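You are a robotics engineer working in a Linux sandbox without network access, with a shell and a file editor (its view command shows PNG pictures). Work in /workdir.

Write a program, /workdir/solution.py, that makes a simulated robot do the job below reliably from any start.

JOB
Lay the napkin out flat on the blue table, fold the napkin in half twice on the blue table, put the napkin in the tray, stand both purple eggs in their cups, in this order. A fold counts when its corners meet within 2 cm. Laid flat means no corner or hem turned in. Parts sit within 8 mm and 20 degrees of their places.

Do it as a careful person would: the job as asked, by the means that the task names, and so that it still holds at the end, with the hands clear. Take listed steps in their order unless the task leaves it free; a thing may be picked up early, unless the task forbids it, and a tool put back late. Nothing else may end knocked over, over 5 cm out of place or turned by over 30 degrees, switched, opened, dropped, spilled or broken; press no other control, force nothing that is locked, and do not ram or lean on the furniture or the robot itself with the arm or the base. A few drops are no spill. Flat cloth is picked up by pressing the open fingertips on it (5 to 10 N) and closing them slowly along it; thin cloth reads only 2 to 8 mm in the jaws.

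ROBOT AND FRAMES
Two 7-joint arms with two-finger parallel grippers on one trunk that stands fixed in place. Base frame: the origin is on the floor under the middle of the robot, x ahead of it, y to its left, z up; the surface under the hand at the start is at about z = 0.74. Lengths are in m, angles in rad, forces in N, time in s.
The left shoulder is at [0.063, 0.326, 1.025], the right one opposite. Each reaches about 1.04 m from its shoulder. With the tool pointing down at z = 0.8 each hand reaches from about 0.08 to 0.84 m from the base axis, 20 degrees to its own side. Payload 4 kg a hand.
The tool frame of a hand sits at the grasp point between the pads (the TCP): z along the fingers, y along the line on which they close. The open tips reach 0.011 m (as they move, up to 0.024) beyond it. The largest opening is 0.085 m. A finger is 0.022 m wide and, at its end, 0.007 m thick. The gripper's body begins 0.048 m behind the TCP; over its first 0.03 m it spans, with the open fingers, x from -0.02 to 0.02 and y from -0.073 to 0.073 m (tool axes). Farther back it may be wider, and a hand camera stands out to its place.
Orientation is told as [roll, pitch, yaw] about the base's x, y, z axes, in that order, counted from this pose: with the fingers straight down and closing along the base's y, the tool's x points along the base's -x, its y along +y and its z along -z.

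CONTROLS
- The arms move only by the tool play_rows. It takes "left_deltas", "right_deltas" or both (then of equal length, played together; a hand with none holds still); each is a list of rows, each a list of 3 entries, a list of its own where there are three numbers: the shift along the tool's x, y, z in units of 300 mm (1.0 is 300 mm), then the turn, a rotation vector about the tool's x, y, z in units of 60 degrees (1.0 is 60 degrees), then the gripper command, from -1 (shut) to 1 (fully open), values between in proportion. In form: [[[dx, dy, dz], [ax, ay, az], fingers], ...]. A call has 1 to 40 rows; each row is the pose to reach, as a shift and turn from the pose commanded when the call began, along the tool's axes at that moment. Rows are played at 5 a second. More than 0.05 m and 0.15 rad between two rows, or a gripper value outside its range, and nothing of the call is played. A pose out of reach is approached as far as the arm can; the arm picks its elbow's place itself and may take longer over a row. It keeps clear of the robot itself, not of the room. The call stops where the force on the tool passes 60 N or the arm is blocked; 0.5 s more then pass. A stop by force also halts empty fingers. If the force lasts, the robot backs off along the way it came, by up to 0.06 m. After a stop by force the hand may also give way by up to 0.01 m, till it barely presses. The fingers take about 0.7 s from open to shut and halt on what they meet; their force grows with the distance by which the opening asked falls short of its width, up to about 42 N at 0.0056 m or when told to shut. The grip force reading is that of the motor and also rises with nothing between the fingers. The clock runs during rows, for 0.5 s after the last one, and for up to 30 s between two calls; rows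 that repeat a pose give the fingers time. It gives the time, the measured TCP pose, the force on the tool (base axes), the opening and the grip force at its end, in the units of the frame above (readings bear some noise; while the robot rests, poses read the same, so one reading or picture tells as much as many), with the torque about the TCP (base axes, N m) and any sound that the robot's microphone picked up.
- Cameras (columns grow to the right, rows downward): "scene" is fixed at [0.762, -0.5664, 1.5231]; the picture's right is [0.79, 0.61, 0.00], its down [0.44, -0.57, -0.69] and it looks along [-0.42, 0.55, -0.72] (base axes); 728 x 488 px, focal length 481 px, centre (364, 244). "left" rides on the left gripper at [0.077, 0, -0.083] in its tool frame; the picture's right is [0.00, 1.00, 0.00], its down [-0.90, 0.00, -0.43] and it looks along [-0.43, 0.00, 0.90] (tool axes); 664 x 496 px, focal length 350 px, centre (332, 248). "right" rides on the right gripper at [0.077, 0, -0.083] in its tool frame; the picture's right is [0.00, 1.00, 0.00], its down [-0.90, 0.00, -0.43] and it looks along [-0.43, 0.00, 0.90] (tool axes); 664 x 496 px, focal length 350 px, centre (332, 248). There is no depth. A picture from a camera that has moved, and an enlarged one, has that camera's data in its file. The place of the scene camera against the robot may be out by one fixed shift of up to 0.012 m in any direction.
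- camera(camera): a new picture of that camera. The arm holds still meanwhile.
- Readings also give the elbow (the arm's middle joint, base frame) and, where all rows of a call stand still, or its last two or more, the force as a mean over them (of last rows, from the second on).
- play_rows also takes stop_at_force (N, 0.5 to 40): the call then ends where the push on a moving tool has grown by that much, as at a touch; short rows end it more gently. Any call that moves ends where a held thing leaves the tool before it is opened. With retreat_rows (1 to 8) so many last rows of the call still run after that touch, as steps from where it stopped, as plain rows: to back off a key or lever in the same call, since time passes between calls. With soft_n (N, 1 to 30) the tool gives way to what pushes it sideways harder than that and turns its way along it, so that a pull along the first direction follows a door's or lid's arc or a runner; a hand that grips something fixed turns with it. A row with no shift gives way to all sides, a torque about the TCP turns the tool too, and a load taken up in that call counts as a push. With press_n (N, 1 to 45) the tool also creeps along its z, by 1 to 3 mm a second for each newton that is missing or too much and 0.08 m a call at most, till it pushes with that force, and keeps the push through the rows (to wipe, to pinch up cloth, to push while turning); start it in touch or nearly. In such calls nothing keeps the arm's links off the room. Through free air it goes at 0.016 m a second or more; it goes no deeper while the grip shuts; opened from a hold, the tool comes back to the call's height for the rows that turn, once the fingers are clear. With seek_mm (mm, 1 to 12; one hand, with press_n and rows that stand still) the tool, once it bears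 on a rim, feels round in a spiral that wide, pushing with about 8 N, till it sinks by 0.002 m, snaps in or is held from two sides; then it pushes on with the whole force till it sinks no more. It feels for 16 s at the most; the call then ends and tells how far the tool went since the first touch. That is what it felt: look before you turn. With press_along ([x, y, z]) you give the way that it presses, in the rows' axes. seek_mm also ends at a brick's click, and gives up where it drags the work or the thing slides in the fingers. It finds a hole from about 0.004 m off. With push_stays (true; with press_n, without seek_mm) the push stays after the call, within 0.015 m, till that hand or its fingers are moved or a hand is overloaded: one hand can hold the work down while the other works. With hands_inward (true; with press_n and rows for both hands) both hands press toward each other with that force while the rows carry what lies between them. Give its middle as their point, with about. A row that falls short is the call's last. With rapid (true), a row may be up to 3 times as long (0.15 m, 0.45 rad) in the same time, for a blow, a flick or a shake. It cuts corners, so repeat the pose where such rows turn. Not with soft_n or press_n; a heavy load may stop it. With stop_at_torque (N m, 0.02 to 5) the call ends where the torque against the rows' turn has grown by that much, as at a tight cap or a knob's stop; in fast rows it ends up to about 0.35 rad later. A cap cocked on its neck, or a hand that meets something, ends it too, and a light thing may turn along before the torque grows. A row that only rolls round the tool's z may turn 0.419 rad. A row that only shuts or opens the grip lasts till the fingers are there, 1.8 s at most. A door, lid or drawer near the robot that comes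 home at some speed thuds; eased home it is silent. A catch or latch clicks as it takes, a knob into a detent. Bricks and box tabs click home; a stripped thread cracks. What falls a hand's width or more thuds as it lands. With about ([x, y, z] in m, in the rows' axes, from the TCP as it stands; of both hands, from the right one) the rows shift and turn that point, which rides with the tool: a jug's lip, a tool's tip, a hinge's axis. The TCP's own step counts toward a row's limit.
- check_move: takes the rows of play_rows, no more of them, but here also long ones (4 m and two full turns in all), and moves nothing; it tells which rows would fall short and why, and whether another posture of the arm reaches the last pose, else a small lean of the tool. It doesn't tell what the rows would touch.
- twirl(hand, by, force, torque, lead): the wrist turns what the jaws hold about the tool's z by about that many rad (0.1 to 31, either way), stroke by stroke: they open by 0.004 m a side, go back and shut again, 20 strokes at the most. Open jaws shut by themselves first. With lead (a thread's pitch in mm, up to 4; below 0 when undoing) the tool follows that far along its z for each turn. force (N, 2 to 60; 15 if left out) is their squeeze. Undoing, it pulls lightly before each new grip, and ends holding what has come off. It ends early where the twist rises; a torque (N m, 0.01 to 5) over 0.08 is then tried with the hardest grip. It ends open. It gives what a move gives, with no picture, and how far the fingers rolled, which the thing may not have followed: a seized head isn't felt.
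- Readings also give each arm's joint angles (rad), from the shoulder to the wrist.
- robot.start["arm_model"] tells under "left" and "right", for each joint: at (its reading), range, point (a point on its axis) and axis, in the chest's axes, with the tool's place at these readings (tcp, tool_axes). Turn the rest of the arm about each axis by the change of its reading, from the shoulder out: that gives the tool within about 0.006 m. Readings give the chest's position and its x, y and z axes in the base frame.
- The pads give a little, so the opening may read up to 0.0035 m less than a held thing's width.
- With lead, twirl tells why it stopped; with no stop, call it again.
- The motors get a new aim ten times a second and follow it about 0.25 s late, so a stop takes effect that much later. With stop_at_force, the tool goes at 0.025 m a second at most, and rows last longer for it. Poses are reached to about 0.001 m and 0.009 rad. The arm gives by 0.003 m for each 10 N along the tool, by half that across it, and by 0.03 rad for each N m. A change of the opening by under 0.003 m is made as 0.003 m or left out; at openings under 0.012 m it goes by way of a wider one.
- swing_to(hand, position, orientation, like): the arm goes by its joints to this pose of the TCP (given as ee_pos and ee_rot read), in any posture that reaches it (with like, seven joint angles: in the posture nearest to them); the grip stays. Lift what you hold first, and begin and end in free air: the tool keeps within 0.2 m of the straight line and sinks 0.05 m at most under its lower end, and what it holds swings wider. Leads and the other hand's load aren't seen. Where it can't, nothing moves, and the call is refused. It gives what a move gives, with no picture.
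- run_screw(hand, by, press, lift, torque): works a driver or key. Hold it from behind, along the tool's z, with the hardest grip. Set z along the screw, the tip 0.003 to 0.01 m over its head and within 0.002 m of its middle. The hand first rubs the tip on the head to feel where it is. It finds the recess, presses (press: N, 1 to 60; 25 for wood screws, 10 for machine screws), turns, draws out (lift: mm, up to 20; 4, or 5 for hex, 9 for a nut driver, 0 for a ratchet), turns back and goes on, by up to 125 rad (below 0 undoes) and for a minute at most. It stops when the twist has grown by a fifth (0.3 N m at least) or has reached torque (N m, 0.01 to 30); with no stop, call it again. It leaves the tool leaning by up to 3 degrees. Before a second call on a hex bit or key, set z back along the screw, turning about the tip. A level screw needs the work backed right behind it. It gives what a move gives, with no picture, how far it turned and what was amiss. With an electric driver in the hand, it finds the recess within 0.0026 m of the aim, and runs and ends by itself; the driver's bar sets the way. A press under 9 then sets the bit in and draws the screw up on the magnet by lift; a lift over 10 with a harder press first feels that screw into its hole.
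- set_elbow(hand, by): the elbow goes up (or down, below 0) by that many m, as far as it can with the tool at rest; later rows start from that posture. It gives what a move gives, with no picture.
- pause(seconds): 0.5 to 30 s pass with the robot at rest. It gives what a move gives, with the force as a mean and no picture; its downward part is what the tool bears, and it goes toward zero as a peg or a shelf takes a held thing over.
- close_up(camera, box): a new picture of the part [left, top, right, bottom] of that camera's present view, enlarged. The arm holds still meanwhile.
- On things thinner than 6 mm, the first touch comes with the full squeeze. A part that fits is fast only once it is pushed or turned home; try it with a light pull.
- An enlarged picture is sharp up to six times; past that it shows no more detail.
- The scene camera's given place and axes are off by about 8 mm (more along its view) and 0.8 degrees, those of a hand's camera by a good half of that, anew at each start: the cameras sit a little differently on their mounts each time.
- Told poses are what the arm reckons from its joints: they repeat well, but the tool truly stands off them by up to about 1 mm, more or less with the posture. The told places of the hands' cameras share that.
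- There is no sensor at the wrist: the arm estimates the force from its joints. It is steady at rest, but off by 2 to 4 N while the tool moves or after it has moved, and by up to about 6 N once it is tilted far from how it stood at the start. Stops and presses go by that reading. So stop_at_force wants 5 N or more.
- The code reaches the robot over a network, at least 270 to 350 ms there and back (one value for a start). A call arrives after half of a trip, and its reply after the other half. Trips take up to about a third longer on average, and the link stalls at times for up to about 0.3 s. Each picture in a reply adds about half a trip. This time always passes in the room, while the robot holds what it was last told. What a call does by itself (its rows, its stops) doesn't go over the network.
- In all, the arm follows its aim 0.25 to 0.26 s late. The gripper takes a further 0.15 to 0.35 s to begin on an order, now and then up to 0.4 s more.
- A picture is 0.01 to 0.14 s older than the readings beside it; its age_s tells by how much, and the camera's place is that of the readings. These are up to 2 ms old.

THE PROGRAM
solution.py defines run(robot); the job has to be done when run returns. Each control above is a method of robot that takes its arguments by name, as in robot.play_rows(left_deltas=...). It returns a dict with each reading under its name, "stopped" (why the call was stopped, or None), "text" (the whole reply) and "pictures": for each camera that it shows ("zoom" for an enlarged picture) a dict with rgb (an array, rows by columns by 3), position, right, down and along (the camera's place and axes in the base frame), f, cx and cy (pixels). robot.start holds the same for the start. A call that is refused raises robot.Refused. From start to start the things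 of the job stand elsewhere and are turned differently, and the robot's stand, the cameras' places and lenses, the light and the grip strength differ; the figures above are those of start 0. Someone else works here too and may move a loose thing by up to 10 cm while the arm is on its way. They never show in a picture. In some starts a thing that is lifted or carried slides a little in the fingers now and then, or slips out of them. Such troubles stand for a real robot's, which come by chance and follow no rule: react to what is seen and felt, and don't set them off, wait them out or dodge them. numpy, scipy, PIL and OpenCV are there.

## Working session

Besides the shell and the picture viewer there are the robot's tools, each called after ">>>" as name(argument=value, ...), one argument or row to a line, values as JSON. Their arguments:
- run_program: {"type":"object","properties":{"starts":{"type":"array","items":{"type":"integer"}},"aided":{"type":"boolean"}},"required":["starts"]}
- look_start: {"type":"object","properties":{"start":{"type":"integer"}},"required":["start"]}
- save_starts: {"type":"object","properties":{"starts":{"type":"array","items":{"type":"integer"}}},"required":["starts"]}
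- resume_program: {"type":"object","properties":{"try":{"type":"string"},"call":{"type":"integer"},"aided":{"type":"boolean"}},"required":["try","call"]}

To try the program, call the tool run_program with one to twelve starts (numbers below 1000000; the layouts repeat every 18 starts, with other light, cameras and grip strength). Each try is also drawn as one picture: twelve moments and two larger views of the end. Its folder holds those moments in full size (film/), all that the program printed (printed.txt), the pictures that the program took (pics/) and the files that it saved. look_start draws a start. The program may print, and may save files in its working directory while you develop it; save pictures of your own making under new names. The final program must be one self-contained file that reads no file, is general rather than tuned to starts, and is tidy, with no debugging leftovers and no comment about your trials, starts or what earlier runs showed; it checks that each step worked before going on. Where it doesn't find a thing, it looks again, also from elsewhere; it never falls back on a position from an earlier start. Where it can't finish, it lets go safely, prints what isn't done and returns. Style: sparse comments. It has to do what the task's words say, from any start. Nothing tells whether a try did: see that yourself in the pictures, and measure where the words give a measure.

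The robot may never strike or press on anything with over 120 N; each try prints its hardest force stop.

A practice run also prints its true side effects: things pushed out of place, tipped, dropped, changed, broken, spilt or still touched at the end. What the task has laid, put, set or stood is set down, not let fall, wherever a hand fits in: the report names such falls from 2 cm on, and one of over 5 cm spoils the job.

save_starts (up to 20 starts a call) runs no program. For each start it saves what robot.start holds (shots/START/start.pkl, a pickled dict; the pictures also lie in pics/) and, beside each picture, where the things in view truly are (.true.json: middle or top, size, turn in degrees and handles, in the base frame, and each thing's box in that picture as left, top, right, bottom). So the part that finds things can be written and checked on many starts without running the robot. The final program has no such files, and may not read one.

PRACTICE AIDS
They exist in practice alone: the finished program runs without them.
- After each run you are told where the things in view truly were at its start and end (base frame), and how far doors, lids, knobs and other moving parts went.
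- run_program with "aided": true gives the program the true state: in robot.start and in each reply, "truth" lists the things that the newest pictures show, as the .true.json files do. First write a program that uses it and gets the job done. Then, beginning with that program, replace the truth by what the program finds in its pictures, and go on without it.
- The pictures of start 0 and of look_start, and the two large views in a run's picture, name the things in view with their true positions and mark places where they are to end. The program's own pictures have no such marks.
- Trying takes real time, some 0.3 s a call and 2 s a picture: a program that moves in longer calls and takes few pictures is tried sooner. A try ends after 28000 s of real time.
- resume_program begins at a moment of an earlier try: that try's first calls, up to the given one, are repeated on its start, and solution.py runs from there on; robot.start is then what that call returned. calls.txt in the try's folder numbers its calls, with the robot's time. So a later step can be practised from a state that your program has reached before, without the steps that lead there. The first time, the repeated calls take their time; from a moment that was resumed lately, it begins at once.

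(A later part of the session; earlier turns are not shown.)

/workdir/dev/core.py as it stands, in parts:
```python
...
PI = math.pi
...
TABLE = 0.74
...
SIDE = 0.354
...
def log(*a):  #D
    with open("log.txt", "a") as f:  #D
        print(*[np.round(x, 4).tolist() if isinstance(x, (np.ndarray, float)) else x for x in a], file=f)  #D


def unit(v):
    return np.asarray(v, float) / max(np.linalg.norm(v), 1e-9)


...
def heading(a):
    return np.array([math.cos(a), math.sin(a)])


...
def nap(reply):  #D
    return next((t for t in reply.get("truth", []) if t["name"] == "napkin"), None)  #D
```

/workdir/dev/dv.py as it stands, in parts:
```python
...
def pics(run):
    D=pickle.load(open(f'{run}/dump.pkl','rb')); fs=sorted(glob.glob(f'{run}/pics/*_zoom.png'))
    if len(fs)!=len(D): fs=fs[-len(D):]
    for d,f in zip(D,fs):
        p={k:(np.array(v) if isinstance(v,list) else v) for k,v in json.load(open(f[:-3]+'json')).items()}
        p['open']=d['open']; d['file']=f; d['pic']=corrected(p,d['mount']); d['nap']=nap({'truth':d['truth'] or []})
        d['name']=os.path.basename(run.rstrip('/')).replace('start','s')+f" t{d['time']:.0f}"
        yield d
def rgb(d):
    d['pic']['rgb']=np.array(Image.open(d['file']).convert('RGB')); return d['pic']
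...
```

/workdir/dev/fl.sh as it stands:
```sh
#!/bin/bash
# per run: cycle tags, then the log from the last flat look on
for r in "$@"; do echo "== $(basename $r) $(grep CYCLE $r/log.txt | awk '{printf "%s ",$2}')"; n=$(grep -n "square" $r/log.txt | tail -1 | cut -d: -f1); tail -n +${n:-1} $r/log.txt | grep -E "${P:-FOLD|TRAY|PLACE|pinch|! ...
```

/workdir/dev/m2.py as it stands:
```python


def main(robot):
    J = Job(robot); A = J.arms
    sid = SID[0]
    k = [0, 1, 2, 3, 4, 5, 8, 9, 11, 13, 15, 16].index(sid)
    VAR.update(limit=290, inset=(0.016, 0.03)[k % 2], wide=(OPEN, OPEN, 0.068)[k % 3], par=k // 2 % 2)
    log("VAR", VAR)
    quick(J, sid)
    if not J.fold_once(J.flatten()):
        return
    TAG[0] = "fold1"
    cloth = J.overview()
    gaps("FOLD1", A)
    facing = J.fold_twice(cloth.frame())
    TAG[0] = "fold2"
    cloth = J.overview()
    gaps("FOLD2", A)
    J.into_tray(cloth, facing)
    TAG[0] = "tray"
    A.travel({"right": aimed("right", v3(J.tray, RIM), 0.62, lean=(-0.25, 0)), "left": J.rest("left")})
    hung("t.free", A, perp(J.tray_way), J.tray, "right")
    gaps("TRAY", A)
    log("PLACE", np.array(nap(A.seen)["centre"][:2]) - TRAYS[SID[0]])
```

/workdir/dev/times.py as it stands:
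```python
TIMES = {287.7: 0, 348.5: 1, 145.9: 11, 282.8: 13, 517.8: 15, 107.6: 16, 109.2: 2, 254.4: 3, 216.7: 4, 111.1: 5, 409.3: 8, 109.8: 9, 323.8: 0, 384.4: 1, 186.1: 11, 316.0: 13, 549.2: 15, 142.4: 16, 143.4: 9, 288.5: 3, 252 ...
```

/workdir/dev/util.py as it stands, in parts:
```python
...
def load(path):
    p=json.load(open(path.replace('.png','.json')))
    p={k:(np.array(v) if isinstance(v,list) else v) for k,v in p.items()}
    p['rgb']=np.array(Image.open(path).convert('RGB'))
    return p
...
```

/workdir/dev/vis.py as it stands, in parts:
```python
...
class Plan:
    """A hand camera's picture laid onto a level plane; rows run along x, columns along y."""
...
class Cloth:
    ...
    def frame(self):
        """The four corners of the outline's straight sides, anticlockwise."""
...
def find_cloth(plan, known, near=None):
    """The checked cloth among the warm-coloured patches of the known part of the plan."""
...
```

```bash
cd /workdir; cat > dev/pl.py <<'E'
import sys,re,json,numpy as np
for r in sys.argv[1:]:
    L=open(r+'/log.txt').read().split('\n'); out=[]; st=None; pin=[]
    for l in L:
        m=re.match(r'\s+@(\S+) (\[\[.*?\]\]) (.*)',l)
        if l.strip().startswith('pinch') and st is not None: pin.append(re.findall(r', (0\.\d+|0\.0)\)',l))
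        if m and m[1] in('start',): st=np.array(json.loads(m[2])); pin=[]
        if m and m[1]=='pinched':
            p=np.array(json.loads(m[2])); out.append(f"pull {(abs(st[:,0])-abs(p[:,0])).tolist()} side {np.sign(st[:,0]).tolist()} {pin}"); st=None
    print(r[5:], re.sub("[{}']","",L[0][4:])[11:], *out, ('FAILED',pin) if st is not None else '', sep='\n   ')
E
python dev/pl.py runs/052_* | tr -d "'" | sed 's/, /,/g' | grep -v '^ *$'; python dev/dv.py 6 0.3 220 "tag in ('fold2','tray')" runs/052_*
```

```text
052_start0
    inset: 0.016,wide: 0.085,par: 0
052_start1
    inset: 0.03,wide: 0.085,par: 0
   (FAILED,[[0.0063,0.0021],[0.0092]])
052_start11
    inset: 0.016,wide: 0.068,par: 0
   pull [19,17,14,16] side [-1,-1,1,1] [[0.0019,0.0019]]
   pull [20,28,34,25] side [1,-1,-1,1] [[0.0029,0.0041]]
052_start13
    inset: 0.03,wide: 0.085,par: 0
   (FAILED,[[0.002,0.0051],[0.0054]])
052_start15
    inset: 0.016,wide: 0.085,par: 1
   pull [27,19,27,23] side [1,1,-1,-1] [[0.0019,0.0019]]
   pull [36,37,37,34] side [1,-1,-1,1] [[0.0109,0.004]]
052_start16
    inset: 0.03,wide: 0.068,par: 1
   (FAILED,[[0.0106,0.005],[0.0096,0.002]])
052_start2
    inset: 0.016,wide: 0.068,par: 1
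   pull [17,23,21,18] side [1,1,-1,-1] [[0.0024,0.002]]
   pull [32,33,34,33] side [1,-1,-1,1] [[0.0052,0.0068]]
052_start3
    inset: 0.03,wide: 0.085,par: 1
   pull [17,18,14,20] side [-1,-1,1,1] [[0.0021,0.0021]]
   pull [34,37,42,34] side [1,-1,-1,1] [[0.0095,0.0105]]
052_start4
    inset: 0.016,wide: 0.085,par: 0
   pull [24,18,20,23] side [-1,-1,1,1] [[0.0021,0.0021]]
   pull [37,41,40,37] side [1,-1,-1,1] [[0.0073,0.0052]]
052_start5
    inset: 0.03,wide: 0.068,par: 0
   pull [16,25,24,17] side [-1,-1,1,1] [[0.0021,0.0021]]
   pull [24,32,37,33] side [1,-1,-1,1] [[0.0564,0.0543],[0.0029,0.0047]]
052_start8
    inset: 0.016,wide: 0.085,par: 1
   pull [18,23,23,16] side [-1,-1,1,1] [[0.0019,0.0019]]
   pull [32,40,42,38] side [1,-1,-1,1] [[0.0051,0.004]]
052_start9
    inset: 0.03,wide: 0.085,par: 1
   pull [18,19,16,16] side [-1,-1,1,1] [[0.002,0.002]]
   pull [29,32,44,34] side [1,-1,-1,1] [[0.0028,0.0064]]
```

View /workdir/w/m.png

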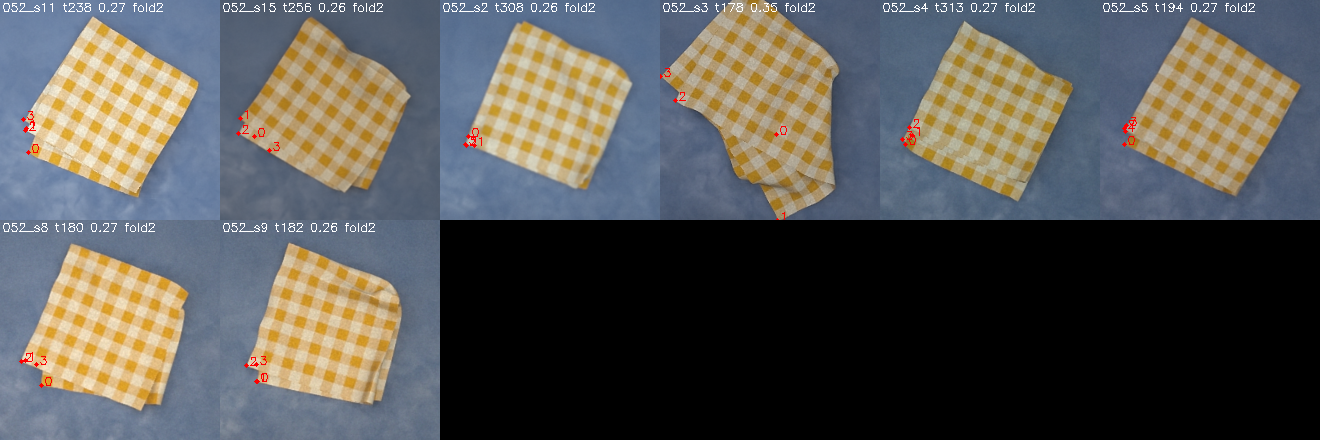

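```bash
cd /workdir; python - <<'E'
from PIL import Image, ImageDraw
import glob,sys
sys.path.insert(0,'dev')
from dv import *
R=['runs/052_start%d'%k for k in (11,5,8,9,4,2)]
W=Image.new('RGB',(220*6,260*2))
for i,r in enumerate(R):
    D=list(pics(r))
    for j,tag in enumerate(('pinched','hangs')):
        d=[d for d in D if d['tag']==tag][-1]
        im=Image.open(d['file']).convert('RGB').crop((212,212,452,496)).resize((220,260)); im=im.point(lambda v:min(255,int(v*1.6))); ImageDraw.Draw(im).text((2,2),d['name']); W.paste(im,(i*220,j*260))
W.save('w/m.png')
E
```

```text
(no output)
```

View /workdir/w/m.png

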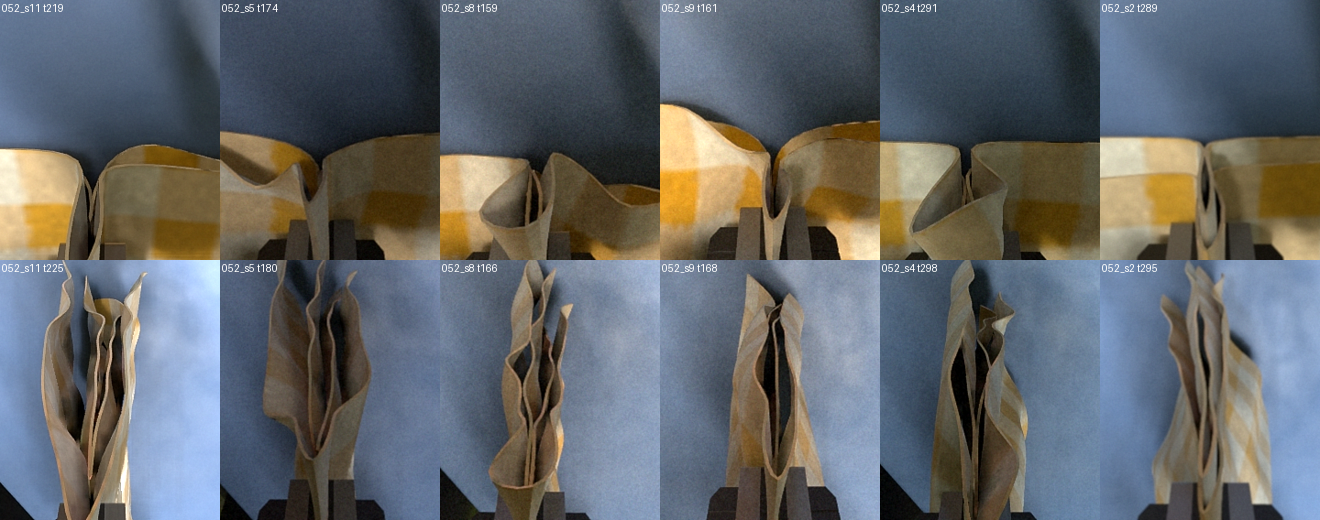

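```bash
cd /workdir; cat > dev/t11.py <<'E'
import sys; sys.path.insert(0,'/workdir/dev')
from dv import *
def log(*a): pass
out=[]
for r in sorted(glob.glob('runs/0[345]*')):
    if not os.path.exists(r+'/dump.pkl'): continue
    try: D=list(pics(r))
    except Exception: continue
    for d in D:
        T=d['nap']
        if not T or T['lies_open']<0.86 or d['pic']['position'][2]<1.2 or d['hand']!='left': continue
        c=np.array(T['own_corners']); m=np.array(T['centre'][:2])
        pl=Plan(rgb(d),m-0.25,m+0.25,0.741); cl=find_cloth(pl,np.ones(pl.seen.shape,bool))
        if not cl or cl.area<0.85*SIDE**2 or cl.area>1.05*SIDE**2: continue
        try: f=cl.frame()
        except Exception: continue
        for i in range(4):
            q=c[np.argmin(np.linalg.norm(c[:,:2]-f[i],axis=1))]
            a,b=unit(f[(i+1)%4]-f[i]),unit(f[i-1]-f[i]); u=sorted([(q[:2]-f[i])@a,(q[:2]-f[i])@b])
            if u[1]>0.008 and q[2]<0.7435: out.append((round(u[0]*1000),round(u[1]*1000)))
print(len(out)); from collections import Counter
print(sorted(out,key=lambda p:(p[1],p[0])))
E
time python dev/t11.py | sed 's/, /,/g; s/),(/ /g' | cut -c1-2500; P="FOLD|pinch" dev/fl.sh runs/037_* | grep -E "==|FOLD2|pinch" | cut -c1-110 | head -60
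```

```text
154
[(-16,8 -2,8 0,8 3,8 3,8 4,8 4,8 6,8 6,8 -6,9 -6,9 -5,9 0,9 0,9 2,9 2,9 3,9 5,9 5,9 6,9 7,9 7,9 7,9 7,9 7,9 9,9 -6,10 -1,10 4,10 5,10 6,10 7,10 7,10 9,10 9,10 -3,11 -1,11 0,11 1,11 2,11 2,11 2,11 4,11 5,11 5,11 6,11 7,11 9,11 9,11 9,11 9,11 10,11 -10,12 -8,12 2,12 5,12 10,12 11,12 -7,13 -7,13 -5,13 0,13 1,13 1,13 2,13 5,13 7,13 9,13 12,13 -21,14 -11,14 -4,14 1,14 2,14 2,14 3,14 5,14 6,14 -5,15 -3,15 1,15 10,15 10,15 -3,16 -2,16 -2,16 -1,16 -1,16 0,16 2,16 3,16 4,16 7,16 8,16 -5,17 5,17 7,18 5,19 6,19 -3,20 -2,20 7,20 17,20 -7,21 17,21 18,21 5,22 5,22 16,24 22,24 22,24 -5,25 -2,25 3,25 25,25 10,27 4,28 5,28 23,28 -1,29 7,29 27,29 -8,30 26,30 27,30 27,30 27,30 4,32 4,32 8,32 29,33 0,34 21,34 32,35 -12,36 35,36 15,37 31,38 15,40 14,41 26,41 -6,42 16,43 22,44 44,44 33,46 29,47 -12,49 7,51 -8,55 13,57 14,57 23,58 15,77)]
== 037_start0 w1 w-1 
 pinch 155.7 [(left,0.0019),(right,0.0019)]
 pinch 182.8 [(left,0.0061),(right,0.0032)]
 pinch 192.0 [(left,0.0032)]
FOLD2 213.0 open 0.26 z [13,2,1,15] [16,15,22,17,18,14] [12,9] [-15,7]
== 037_start1 w1 w-1 
 pinch 125.5 [(left,0.0021),(right,0.0023)]
 pinch 153.8 [(left,0.0053),(right,0.0027)]
FOLD2 176.0 open 0.27 z [16,1,3,12] [17,10,10,12,20,12] [4,9] [-2,11]
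== 037_start10 w1 w-1 
 pinch 129.2 [(left,0.0019),(right,0.0019)]
 pinch 158.9 [(left,0.0041),(right,0.0041)]
FOLD2 182.2 open 0.27 z [15,1,4,10] [17,7,7,10,15,12] [0,6] [-7,5]
== 037_start15 w1 w-1 w1 
 pinch 170.7 [(left,0.0019),(right,0.0019)]
 pinch 200.2 [(left,0.0045),(right,0.0032)]
FOLD2 221.9 open 0.27 z [12,1,1,9] [11,6,11,12,12,16] [-2,6] [0,12]
== 037_start2 w1 w-1 
 pinch 125.1 [(left,0.0024),(right,0.0024)]
 pinch 152.5 [(left,0.0024),(right,0.0024)]
FOLD2 173.2 open 0.27 z [11,1,5,3] [15,5,14,10,15,13] [-1,3] [-5,4]
== 037_start3 w1 w1 w-1 w1 w-1 w1 w-1 w1 w-1 
 pinch 310.5 [(left,0.0021),(right,0.0021)]
== 037_start4 w1 w-1 w1 w-1 w1 w-1 w1 w-1 w1 
 pinch 306.0 [(left,0.0021),(right,0.0016)]
== 037_start5 w1 w-1 
 pinch 121.0 [(left,0.0021),(right,0.0021)]
 pinch 150.0 [(left,0.0036),(right,0.0051)]
FOLD2 170.2 open 0.27 z [12,1,1,2] [11,8,1,13,14,8] [-8,2] [-8,2]
== 037_start6 w1 w-1 w1 
 pinch 164.1 [(left,0.0024),(right,0.0028)]
 pinch 193.6 [(left,0.008),(right,0.0032)]
 pinch 202.7 [(left,0.0071)]
FOLD2 225.6 open 0.27 z [11,1,1,13] [11,7,16,10,14,16] [-3,6] [-10,2]
== 037_start7 w1 w-1 w1 
 pinch 159.3 [(left,0.0023),(right,0.0023)]
 pinch 188.9 [(left,0.0069),(right,0.0032)]
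 pinch 197.7 [(left,0.0044)]
FOLD2 219.7 open 0.26 z [12,1,2,2] [11,3,10,13,10,11] [0,3] [-9,1]
== 037_start8 w1 w1 
 pinch 123.9 [(left,0.0019),(right,0.0019)]
 pinch 151.9 [(left,0.0019),(right,0.0013)]
 pinch 161.6 [(left,0.0024),(right,0.0024)]
FOLD2 183.8 open 0.27 z [12,1,1,11] [39,9,30,5,35,34] [-3,9] [5,2]
== 037_start9 w1 w-1 w1 w-1 w1 
 pinch 258.1 [(left,0.0024),(right,0.0024)]
 pinch 288.1 [(left,0.0036),(right,0.0036)]
FOLD2 309.6 open 0.27 z [13,1,5,13] [15,5,11,5,14,13] [-2,1] [-5,1]
real	0m49.700s
user	0m24.848s
sys	0m3.241s
```

```bash
cd /workdir; cat > dev/t12.py <<'E'
import sys; sys.path.insert(0,'/workdir/dev')
from dv import *
for r in sorted(glob.glob('runs/0[345]*')):
    if not os.path.exists(r+'/dump.pkl'): continue
    D=[d for d in pickle.load(open(r+'/dump.pkl','rb')) if nap({'truth':d['truth'] or []})]
    N=[nap({'truth':d['truth']}) for d in D]
    k=next((i for i,n in enumerate(N) if 0.47<n['lies_open']<0.55 and D[i]['tag'] in('fold1',) ),None)
    if k is None: continue
    j=max([i for i in range(k) if N[i]['lies_open']>0.92],default=None)
    if j is None: continue
    a,b=np.array(N[j]['own_corners']),np.array(N[k]['own_corners'])
    near=np.argsort(a[:,0])[:2]; near=near[np.argsort(-a[near,1])]; far=np.argsort(a[:,0])[2:]; far=far[np.argsort(-a[far,1])]
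    u,v=heading(1.0),heading(1.0+PI/2); d=(b[near]-b[far])[:,:2]
    cyc=[l.split()[1] for l in open(r+'/log.txt') if l.startswith('CYCLE')]
    print(r[5:].replace('start','s'),' '.join(cyc[-3:]),'| z near',np.round((a[near,2]-TABLE)*1000).astype(int),'far',np.round((a[far,2]-TABLE)*1000).astype(int),'B-T across',np.round(d@u*1000).astype(int),'along',np.round(d@v*1000).astype(int))
E
python dev/t12.py
```

```text
037_s0 w1 w-1 | z near [1 1] far [3 1] B-T across [-9  0] along [-4 -4]
037_s1 w1 w-1 | z near [ 4 11] far [3 2] B-T across [-11  -2] along [-2 -2]
037_s10 w1 w-1 | z near [1 9] far [7 4] B-T across [-6 -2] along [-3 -2]
037_s15 w1 w-1 w1 | z near [1 1] far [1 5] B-T across [-4 -8] along [-5 -5]
037_s2 w1 w-1 | z near [1 1] far [7 1] B-T across [ -4 -10] along [ 0 -4]
037_s5 w1 w-1 | z near [1 1] far [1 7] B-T across [ 3 -1] along [-6 -6]
037_s6 w1 w-1 w1 | z near [1 1] far [2 1] B-T across [-3 -4] along [-5 -4]
037_s7 w1 w-1 w1 | z near [1 1] far [ 2 12] B-T across [-1 -2] along [-4 -4]
037_s8 w1 w1 | z near [2 3] far [2 1] B-T across [-4 -1] along [-5 -4]
037_s9 w1 w-1 w1 | z near [1 1] far [6 1] B-T across [-1 -1] along [-1 -3]
047_s0 w1 w-1 w1 | z near [10  1] far [1 1] B-T across [-11  -7] along [-18  -6]
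047_s1 w-1T w1 w-1T | z near [1 4] far [5 7] B-T across [-2 -1] along [ 0 -1]
047_s11 w1 w-1 | z near [2 3] far [1 5] B-T across [-1  3] along [ 1 -6]
047_s13 w1 w-1 w-1T | z near [ 1 12] far [1 4] B-T across [ 5 -5] along [-2 -4]
047_s15 w1 w-1 w1 | z near [1 1] far [4 5] B-T across [-8 -1] along [-8 -8]
047_s16 w1 | z near [1 1] far [1 1] B-T across [ 0 -3] along [-4 -6]
047_s2 w1 | z near [1 4] far [2 1] B-T across [-8 -4] along [-8 -6]
047_s3 w-1 w1 w1T | z near [1 9] far [1 1] B-T across [-2  2] along [-2 -5]
047_s4 w1 w-1 w1T | z near [9 9] far [8 1] B-T across [-40 -28] along [-2 -4]
047_s5 w1 | z near [1 2] far [1 7] B-T across [ -2 -33] along [-14 -15]
047_s8 w-1 w1 w1 | z near [ 1 11] far [6 1] B-T across [-5  1] along [ 2 -1]
047_s9 w1 | z near [1 1] far [6 1] B-T across [-8  0] along [7 6]
048_s16  | z near [1 1] far [1 1] B-T across [-4 -5] along [-3 -5]
049_s5  | z near [1 2] far [1 7] B-T across [-3  1] along [-1 -3]
050_s4  | z near [9 9] far [8 1] B-T across [-36 -28] along [-3 -5]
051_s11  | z near [2 3] far [1 5] B-T across [-6  3] along [ 4 -4]
052_s11 w1 w-1 | z near [1 1] far [4 7] B-T across [-3  0] along [-8 -5]
052_s15 w1 w-1 w1T | z near [ 9 10] far [6 1] B-T across [-37 -26] along [6 7]
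052_s2 w1 w-1T w-1 | z near [1 6] far [7 1] B-T across [12 -1] along [ 1 -3]
052_s3 w1 | z near [1 1] far [1 7] B-T across [-1 -6] along [-11 -10]
052_s4 w-1 w1 w1 | z near [1 8] far [1 1] B-T across [-4 -5] along [-1  0]
052_s5 w1 | z near [1 1] far [3 5] B-T across [-5  2] along [-5 -6]
052_s8 w1 | z near [2 7] far [6 4] B-T across [-5 -1] along [-4 -4]
052_s9 w1 | z near [1 1] far [6 1] B-T across [-4  1] along [-3 -4]
```

```bash
cd /workdir/dev; ls -la; wc -l core.py vis.py egg.py job.py job2.py ids.py times.py dbg.py m2.py m3.py; cat build.sh; cat core.py
```

```text
total 428
drwxr-xr-x 2 agent agent  4096 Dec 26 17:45 .
drwxr-xr-x 8 agent agent  4096 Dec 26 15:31 ..
-rw-r--r-- 1 agent agent  4058 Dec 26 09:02 base.py
-rwxr-xr-x 1 agent agent   225 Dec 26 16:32 build.sh
-rw-r--r-- 1 agent agent  2061 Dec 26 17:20 chain.py
-rw-r--r-- 1 agent agent 10203 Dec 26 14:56 core.py
-rw-r--r-- 1 agent agent   618 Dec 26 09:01 crop.py
-rw-r--r-- 1 agent agent   782 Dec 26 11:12 cy.py
-rw-r--r-- 1 agent agent  2891 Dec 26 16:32 dbg.py
-rw-r--r-- 1 agent agent  1997 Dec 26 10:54 dv.py
-rw-r--r-- 1 agent agent  1205 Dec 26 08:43 e1.py
-rw-r--r-- 1 agent agent  3426 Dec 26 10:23 e10.py
-rw-r--r-- 1 agent agent  3888 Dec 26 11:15 e11.py
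-rw-r--r-- 1 agent agent   808 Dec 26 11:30 e12.py
-rw-r--r-- 1 agent agent  2270 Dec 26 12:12 e13.py
-rw-r--r-- 1 agent agent  1873 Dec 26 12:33 e14.py
-rw-r--r-- 1 agent agent  2489 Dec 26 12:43 e15.py
-rw-r--r-- 1 agent agent  2900 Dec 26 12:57 e16.py
-rw-r--r-- 1 agent agent  3803 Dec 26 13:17 e17.py
-rw-r--r-- 1 agent agent  1027 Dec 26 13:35 e18.py
-rw-r--r-- 1 agent agent  1996 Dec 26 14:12 e19.py
-rw-r--r-- 1 agent agent  2116 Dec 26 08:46 e2.py
-rw-r--r-- 1 agent agent  1065 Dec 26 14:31 e20.py
-rw-r--r-- 1 agent agent   234 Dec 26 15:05 e21.py
-rw-r--r-- 1 agent agent    96 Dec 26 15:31 e22.py
-rw-r--r-- 1 agent agent  2439 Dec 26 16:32 e23.py
-rw-r--r-- 1 agent agent  4354 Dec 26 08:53 e3.py
-rw-r--r-- 1 agent agent  1329 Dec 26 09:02 e4.py
-rw-r--r-- 1 agent agent  5875 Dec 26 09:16 e5.py
-rw-r--r-- 1 agent agent  1996 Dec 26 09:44 e6.py
-rw-r--r-- 1 agent agent  7352 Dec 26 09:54 e7.py
-rw-r--r-- 1 agent agent  2247 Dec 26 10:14 e8.py
-rw-r--r-- 1 agent agent  1835 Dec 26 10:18 e9.py
-rw-r--r-- 1 agent agent  3599 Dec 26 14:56 egg.py
-rw-r--r-- 1 agent agent  3589 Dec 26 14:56 egg_old.py
-rwxr-xr-x 1 agent agent   253 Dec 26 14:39 el.sh
-rwxr-xr-x 1 agent agent   475 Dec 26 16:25 fl.sh
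-rw-r--r-- 1 agent agent  3191 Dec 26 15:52 ids.py
-rw-r--r-- 1 agent agent 21487 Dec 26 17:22 job.py
-rw-r--r-- 1 agent agent  8643 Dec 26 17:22 job2.py
-rw-r--r-- 1 agent agent  6522 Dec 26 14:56 job2_old.py
-rw-r--r-- 1 agent agent 14856 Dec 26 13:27 job_021.py
-rw-r--r-- 1 agent agent 20152 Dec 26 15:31 job_045.py
-rw-r--r-- 1 agent agent 21405 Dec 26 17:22 job_047.py
-rw-r--r-- 1 agent agent 12619 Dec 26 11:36 job_old.py
-rwxr-xr-x 1 agent agent   221 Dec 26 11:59 lg.sh
-rw-r--r-- 1 agent agent   444 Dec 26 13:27 log.txt
-rw-r--r-- 1 agent agent   254 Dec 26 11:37 m1.py
-rw-r--r-- 1 agent agent   797 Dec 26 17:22 m2.py
-rw-r--r-- 1 agent agent    90 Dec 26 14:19 m3.py
-rw-r--r-- 1 agent agent  1788 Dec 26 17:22 mk.py
-rw-r--r-- 1 agent agent  1912 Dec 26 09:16 mock.py
-rw-r--r-- 1 agent agent   673 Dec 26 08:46 mont.py
-rw-r--r-- 1 agent agent   669 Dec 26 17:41 pl.py
-rw-r--r-- 1 agent agent   880 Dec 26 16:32 pts.py
-rwxr-xr-x 1 agent agent   123 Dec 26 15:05 rb.sh
-rw-r--r-- 1 agent agent   217 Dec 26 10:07 stack.py
-rw-r--r-- 1 agent agent  1115 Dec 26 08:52 t1.py
-rw-r--r-- 1 agent agent  1323 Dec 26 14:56 t10.py
-rw-r--r-- 1 agent agent  1044 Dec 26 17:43 t11.py
-rw-r--r-- 1 agent agent  1106 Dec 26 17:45 t12.py
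-rw-r--r-- 1 agent agent   889 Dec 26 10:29 t2.py
-rw-r--r-- 1 agent agent   938 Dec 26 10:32 t3.py
-rw-r--r-- 1 agent agent   737 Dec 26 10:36 t4.py
-rw-r--r-- 1 agent agent   929 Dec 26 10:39 t5.py
-rw-r--r-- 1 agent agent   726 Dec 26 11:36 t6.py
-rw-r--r-- 1 agent agent  1182 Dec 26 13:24 t7.py
-rw-r--r-- 1 agent agent   911 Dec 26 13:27 t8.py
-rw-r--r-- 1 agent agent  1042 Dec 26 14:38 t9.py
-rw-r--r-- 1 agent agent   135 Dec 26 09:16 tail.py
-rw-r--r-- 1 agent agent   247 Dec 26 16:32 times.py
-rw-r--r-- 1 agent agent  1352 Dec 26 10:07 tops.py
-rw-r--r-- 1 agent agent   640 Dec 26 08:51 util.py
-rw-r--r-- 1 agent agent 13503 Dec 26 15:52 vis.py
-rw-r--r-- 1 agent agent  4034 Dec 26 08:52 vis0.py
-rw-r--r-- 1 agent agent   856 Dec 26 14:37 x.py
  266 core.py
  247 vis.py
   64 egg.py
  408 job.py
  156 job2.py
   16 ids.py
    1 times.py
   70 dbg.py
   24 m2.py
    6 m3.py
 1258 total
#!/bin/bash
cd /workdir/dev; cat core.py vis.py egg.py job.py job2.py ids.py times.py dbg.py $1 > ../solution.py; python -m pyflakes ../solution.py 2>/dev/null; python -c "import ast;ast.parse(open('../solution.py').read())"
import itertools
import math
from collections import namedtuple

import cv2
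import numpy as np
from scipy import ndimage, optimize
from scipy.spatial.transform import Rotation as Rot

PI = math.pi
HANDS = ("left", "right")
TABLE = 0.74
TIP = 0.024
OPEN = 0.085
SHOULDER = {"left": np.array([0.06, 0.33, 1.025]), "right": np.array([0.06, -0.33, 1.025])}
WRIST = 0.335
NEAR, REACH = 0.33, 0.705
UPPER_ARM, FOREARM = 0.42, 0.314
YAWS = {"left": (0.3, 5.4), "right": (0.9, 6.0)}
POSTURE = {"left": [0.0, 0.45, -0.5, 1.45, 0.2, 1.35, -0.4], "right": [-0.1, 0.45, -0.5, 1.45, 0.2, 1.35, -0.4]}
FLIP = np.diag([-1.0, 1.0, -1.0])
UP = np.array([0.0, 0.0, 1.0])
EYE = np.array([0.077, 0.0, -0.083 - TIP])
GAZE = np.array([-0.18, 0.0, 0.984])
ZOOM = [125, 0, 539, 310]
FINGERS = [0.24, 0.27, 0.47, 0.95], [0.5, 0.09, 0.09, 0.4]
SIDE = 0.354
CHECK = SIDE / 24
TRAY = (0.33, 0.25)
RIM = 0.76
CUP_TOP, CUP_R, CUP_GAP = 0.775, 0.0225, 0.068
EGG_R, EGG_L, EGG_POINT = 0.0212, 0.0276, 0.0022
SEAT = 0.7905
WAYS = np.array([[math.cos(a), math.sin(a)] for a in np.arange(32) * PI / 16])


DUMP, TAG = [], [""]  #D
def log(*a):  #D
    with open("log.txt", "a") as f:  #D
        print(*[np.round(x, 4).tolist() if isinstance(x, (np.ndarray, float)) else x for x in a], file=f)  #D


def unit(v):
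    return np.asarray(v, float) / max(np.linalg.norm(v), 1e-9)


def dist(a, b):
    return float(np.linalg.norm(np.asarray(a) - b))


def v3(xy, z=0.0):
    return np.array([xy[0], xy[1], z], float)


def heading(a):
    return np.array([math.cos(a), math.sin(a)])


def angle(v):
    return math.atan2(v[1], v[0])


def perp(v):
    return np.array([-v[1], v[0]])


def cross(a, b):
    return a[..., 0] * b[..., 1] - a[..., 1] * b[..., 0]


def wrap(a, period=2 * PI):
    return (a + period / 2) % period - period / 2


class Pose(namedtuple("Pose", "tip yaw lean width")):
    """Place of the shut fingertips, unwrapped yaw, lean (toward the wrist, in rad) and opening."""

    @property
    def rot(self):
        return Rot.from_rotvec(v3(perp(self.lean))).as_matrix() @ Rot.from_rotvec(UP * self.yaw).as_matrix() @ FLIP

    @property
    def tcp(self):
        return self.tip - TIP * self.rot[:, 2]

    @property
    def wrist(self):
        return self.tip - WRIST * self.rot[:, 2]

    def but(self, **kw):
        return self._replace(**kw)

    def moved(self, d):
        return self._replace(tip=self.tip + d)

    def back(self, d):
        return self.moved(-d * self.rot[:, 2])


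def pose(tip, yaw, width, lean=(0, 0)):
    return Pose(np.array(tip, float), float(yaw), np.array(lean, float), float(width))


def pose_of(tip, rot, width):
    R = rot @ FLIP
    lean = unit(R[:2, 2]) * math.acos(min(R[2, 2], 1))
    return pose(tip, angle((Rot.from_rotvec(-v3(perp(lean))).as_matrix() @ R)[:, 0]), width, lean)


def fit_yaw(hand, tip, yaw, turn=0.0, period=PI):
    """Of the equal yaws, the one that leaves the wrist most room for the turn to come."""
    mid = angle(np.asarray(tip)[:2] - SHOULDER[hand][:2]) + sum(YAWS[hand]) / 2 - turn / 2
    return mid + wrap(yaw - mid, period)


def in_reach(hand, p, way=None):
    """The pose, leaned toward the shoulder (or along a given way) as far as the reach demands."""
    to = unit((SHOULDER[hand] - p.tip)[:2])
    way = to if way is None else way * np.sign(way @ to)
    for a in np.arange(0, 1.2, 0.01):
        q = p.but(lean=p.lean + a * way)
        if dist(q.wrist, SHOULDER[hand]) < REACH:
            return q
    return None


def reachable(hand, p):
    return in_reach(hand, p) or p


def grounded(p):
    """The pose shifted so that the low edge of the leaning fingertips meets the aim."""
    tilt = np.linalg.norm(p.lean)
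    return p.moved(v3(-0.008 * unit(p.lean) * min(1, tilt / 0.15), 0.011 * math.sin(tilt)))


def aimed(hand, target, far, yaw=None, lean=(0, 0)):
    """A pose that has the target in the clear part of the hand's picture, that far from the camera."""
    to, a = unit((SHOULDER[hand] - target)[:2]), 0
    for _ in range(50):
        p = pose(target, fit_yaw(hand, target, PI, 0, 2 * PI) if yaw is None else yaw, OPEN, lean + a * to)
        p = p.moved(-p.rot @ (EYE + far * GAZE))
        reach = dist(p.wrist, SHOULDER[hand])
        if NEAR < reach < REACH:
            break
        a += 0.02 * np.sign(reach - 0.5)
    return p


def between(a, b, step=0.045, rows=1):
    """Rows from the poses a to the poses b, each a dict by hand."""
    need = max(max((dist(a[h].tip, b[h].tip) + TIP * dist(a[h].lean, b[h].lean)) / step,
                   math.hypot(a[h].yaw - b[h].yaw, dist(a[h].lean, b[h].lean)) / 0.13) for h in b)
    n = max(rows, math.ceil(need))
    return [{h: Pose(*(u + (v - u) * k / n for u, v in zip(a[h], b[h]))) for h in b} for k in range(1, n + 1)]


class Arms:
    def __init__(self, robot):
        self.robot, self.reply = robot, robot.start
        if "left_ee_pos" not in self.reply:  #D
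            self.reply = robot.pause(seconds=0.5)  #D
        self.at, self.mount = {}, {h: np.zeros(6) for h in HANDS}
        for h in HANDS:
            w = self.width(h)
            j7 = self.reply[h + "_joint angles"][6]
            self.at[h] = pose([0, 0, 0], PI - j7 if h == "left" else PI + j7, 0 if w < 0.012 else min(w, OPEN))
            self.at[h] = self.measured(h)

    def width(self, hand):
        return self.reply[hand + "_gripper_width"]

    def force(self, hand):
        return np.array(self.reply.get(hand + "_mean force", self.reply[hand + "_wrist_force"]))

    def measured(self, hand):
        old, rot = self.at[hand], Rot.from_euler("xyz", self.reply[hand + "_ee_rot"]).as_matrix() @ FLIP
        p = pose_of(self.reply[hand + "_ee_pos"] + TIP * rot[:, 2], rot, old.width)
        return p.but(yaw=old.yaw + wrap(p.yaw - old.yaw))

    def deltas(self, rows):
        out = {}
        for h in rows[0]:
            R, p = self.at[h].rot, self.at[h].tcp
            out[h + "_deltas"] = [[(R.T @ (r[h].tcp - p) / 0.3).tolist(),
                                   (Rot.from_matrix(R.T @ r[h].rot).as_rotvec() / (PI / 3)).tolist(),
                                   float(np.clip(2 * r[h].width / OPEN - 1, -1, 1))] for r in rows]
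        return out

    def play(self, rows, **kw):
        """Plays the rows; tells whether the hands arrived."""
        while rows:
            n = next((i for i, r in enumerate(rows[:40]) if any(abs(r[h].yaw - self.at[h].yaw) > 2.2 for h in r)), 40)
            part, rows = rows[:n], rows[n:]
            self.reply = self.robot.play_rows(**self.deltas(part), **kw)
            for ln in self.reply["text"].split("\n"):  #D
                if not ln.startswith(("time", "left_", "right_", "chest", "left joints", "right joints", "stops so far")):  #D
                    log("   !", self.reply["time"], ln[:200])  #D
            short = bool(self.reply["stopped"]) or "out of reach" in self.reply["text"]
            for h, p in part[-1].items():
                self.at[h] = p
                real = self.measured(h)
                if short or "press_n" in kw or dist(real.tip, p.tip) > 0.008:
                    self.at[h] = real
            if self.reply["stopped"] or any(dist(self.at[h].tip, p.tip) > 0.015 for h, p in part[-1].items()) and short:
                return False
            if rows:
                rows = between(self.at, rows[0]) + rows[1:]
        return True

    def route(self, *legs):
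        """Rows through the legs, each a dict of poses by hand, or that with a step and a least number of rows."""
        rows, now = [], self.at
        for leg in legs:
            goal, *pace = leg if isinstance(leg, tuple) else (leg,)
            rows += between(now, goal, *pace)
            now = goal
        return rows

    def go(self, *legs, **kw):
        return self.play(self.route(*legs), **kw)

    def way_to(self, goals, height):
        """Legs up, across and down to the goals."""
        up = {h: reachable(h, self.at[h].but(tip=v3(self.at[h].tip, max(self.at[h].tip[2], height)))) for h in goals}
        over = {h: reachable(h, p.but(tip=v3(p.tip, max(p.tip[2], height)))) for h, p in goals.items()}
        return [leg for leg, end in ((up, self.at), (over, goals)) if any(dist(leg[h].tip, end[h].tip) > 1e-6 for h in goals)] + [goals]

    def travel(self, goals, *then, height=0.85):
        return self.go(*self.way_to(goals, height), *then)

    def can(self, *legs):
        rows = self.route(*legs)
        text = self.robot.check_move(**self.deltas(rows[::-math.ceil(len(rows) / 40)][::-1]))["text"]
        log("  can", text[:200])  #D
        return "every row is in reach" in text

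    def shot(self, hand):
        self.seen = self.robot.close_up(camera=hand, box=ZOOM)
        pic = dict(self.seen["pictures"]["zoom"], open=self.width(hand) > 0.08)
        DUMP.append(dict(hand=hand, time=self.reply["time"], mount=self.mount[hand], truth=self.seen.get("truth"), open=pic["open"], tag=TAG[0]))  #D
        return corrected(pic, self.mount[hand])

    def straighten(self, hand):
        """Brings an arm that has wandered into an odd posture back into the usual one."""
        joints = self.reply[hand + "_joint angles"]
        log("  joints", hand, joints, self.reply[hand + "_elbow"])  #D
        if joints[5] < 0 or not -0.5 < joints[1] < 1.1 or abs(joints[2]) > 1.8 or abs(joints[4]) > 1.5:
            p = self.at[hand]
            self.travel({hand: pose([0.45, p.tip[1], 1.02], fit_yaw(hand, [0.45, p.tip[1]], PI, 0, 2 * PI), OPEN)}, height=0.95)
            self.swing(hand, self.at[hand])

    def swing(self, hand, p):
        rpy = Rot.from_matrix(p.rot @ FLIP).as_euler("xyz")
        try:
            self.reply = self.robot.swing_to(hand=hand, position=p.tcp.tolist(), orientation=rpy.tolist(), like=POSTURE[hand])
        except self.robot.Refused as e:
            log("refused", hand, str(e))  #D
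            return self.go({hand: p})
        self.at[hand] = p.but(width=self.at[hand].width)
        self.at[hand] = self.measured(hand)
        log("swing", hand, self.reply["time"], self.reply[hand + "_joint angles"], self.reply["stopped"])  #D


def nap(reply):  #D
    return next((t for t in reply.get("truth", []) if t["name"] == "napkin"), None)  #D
```

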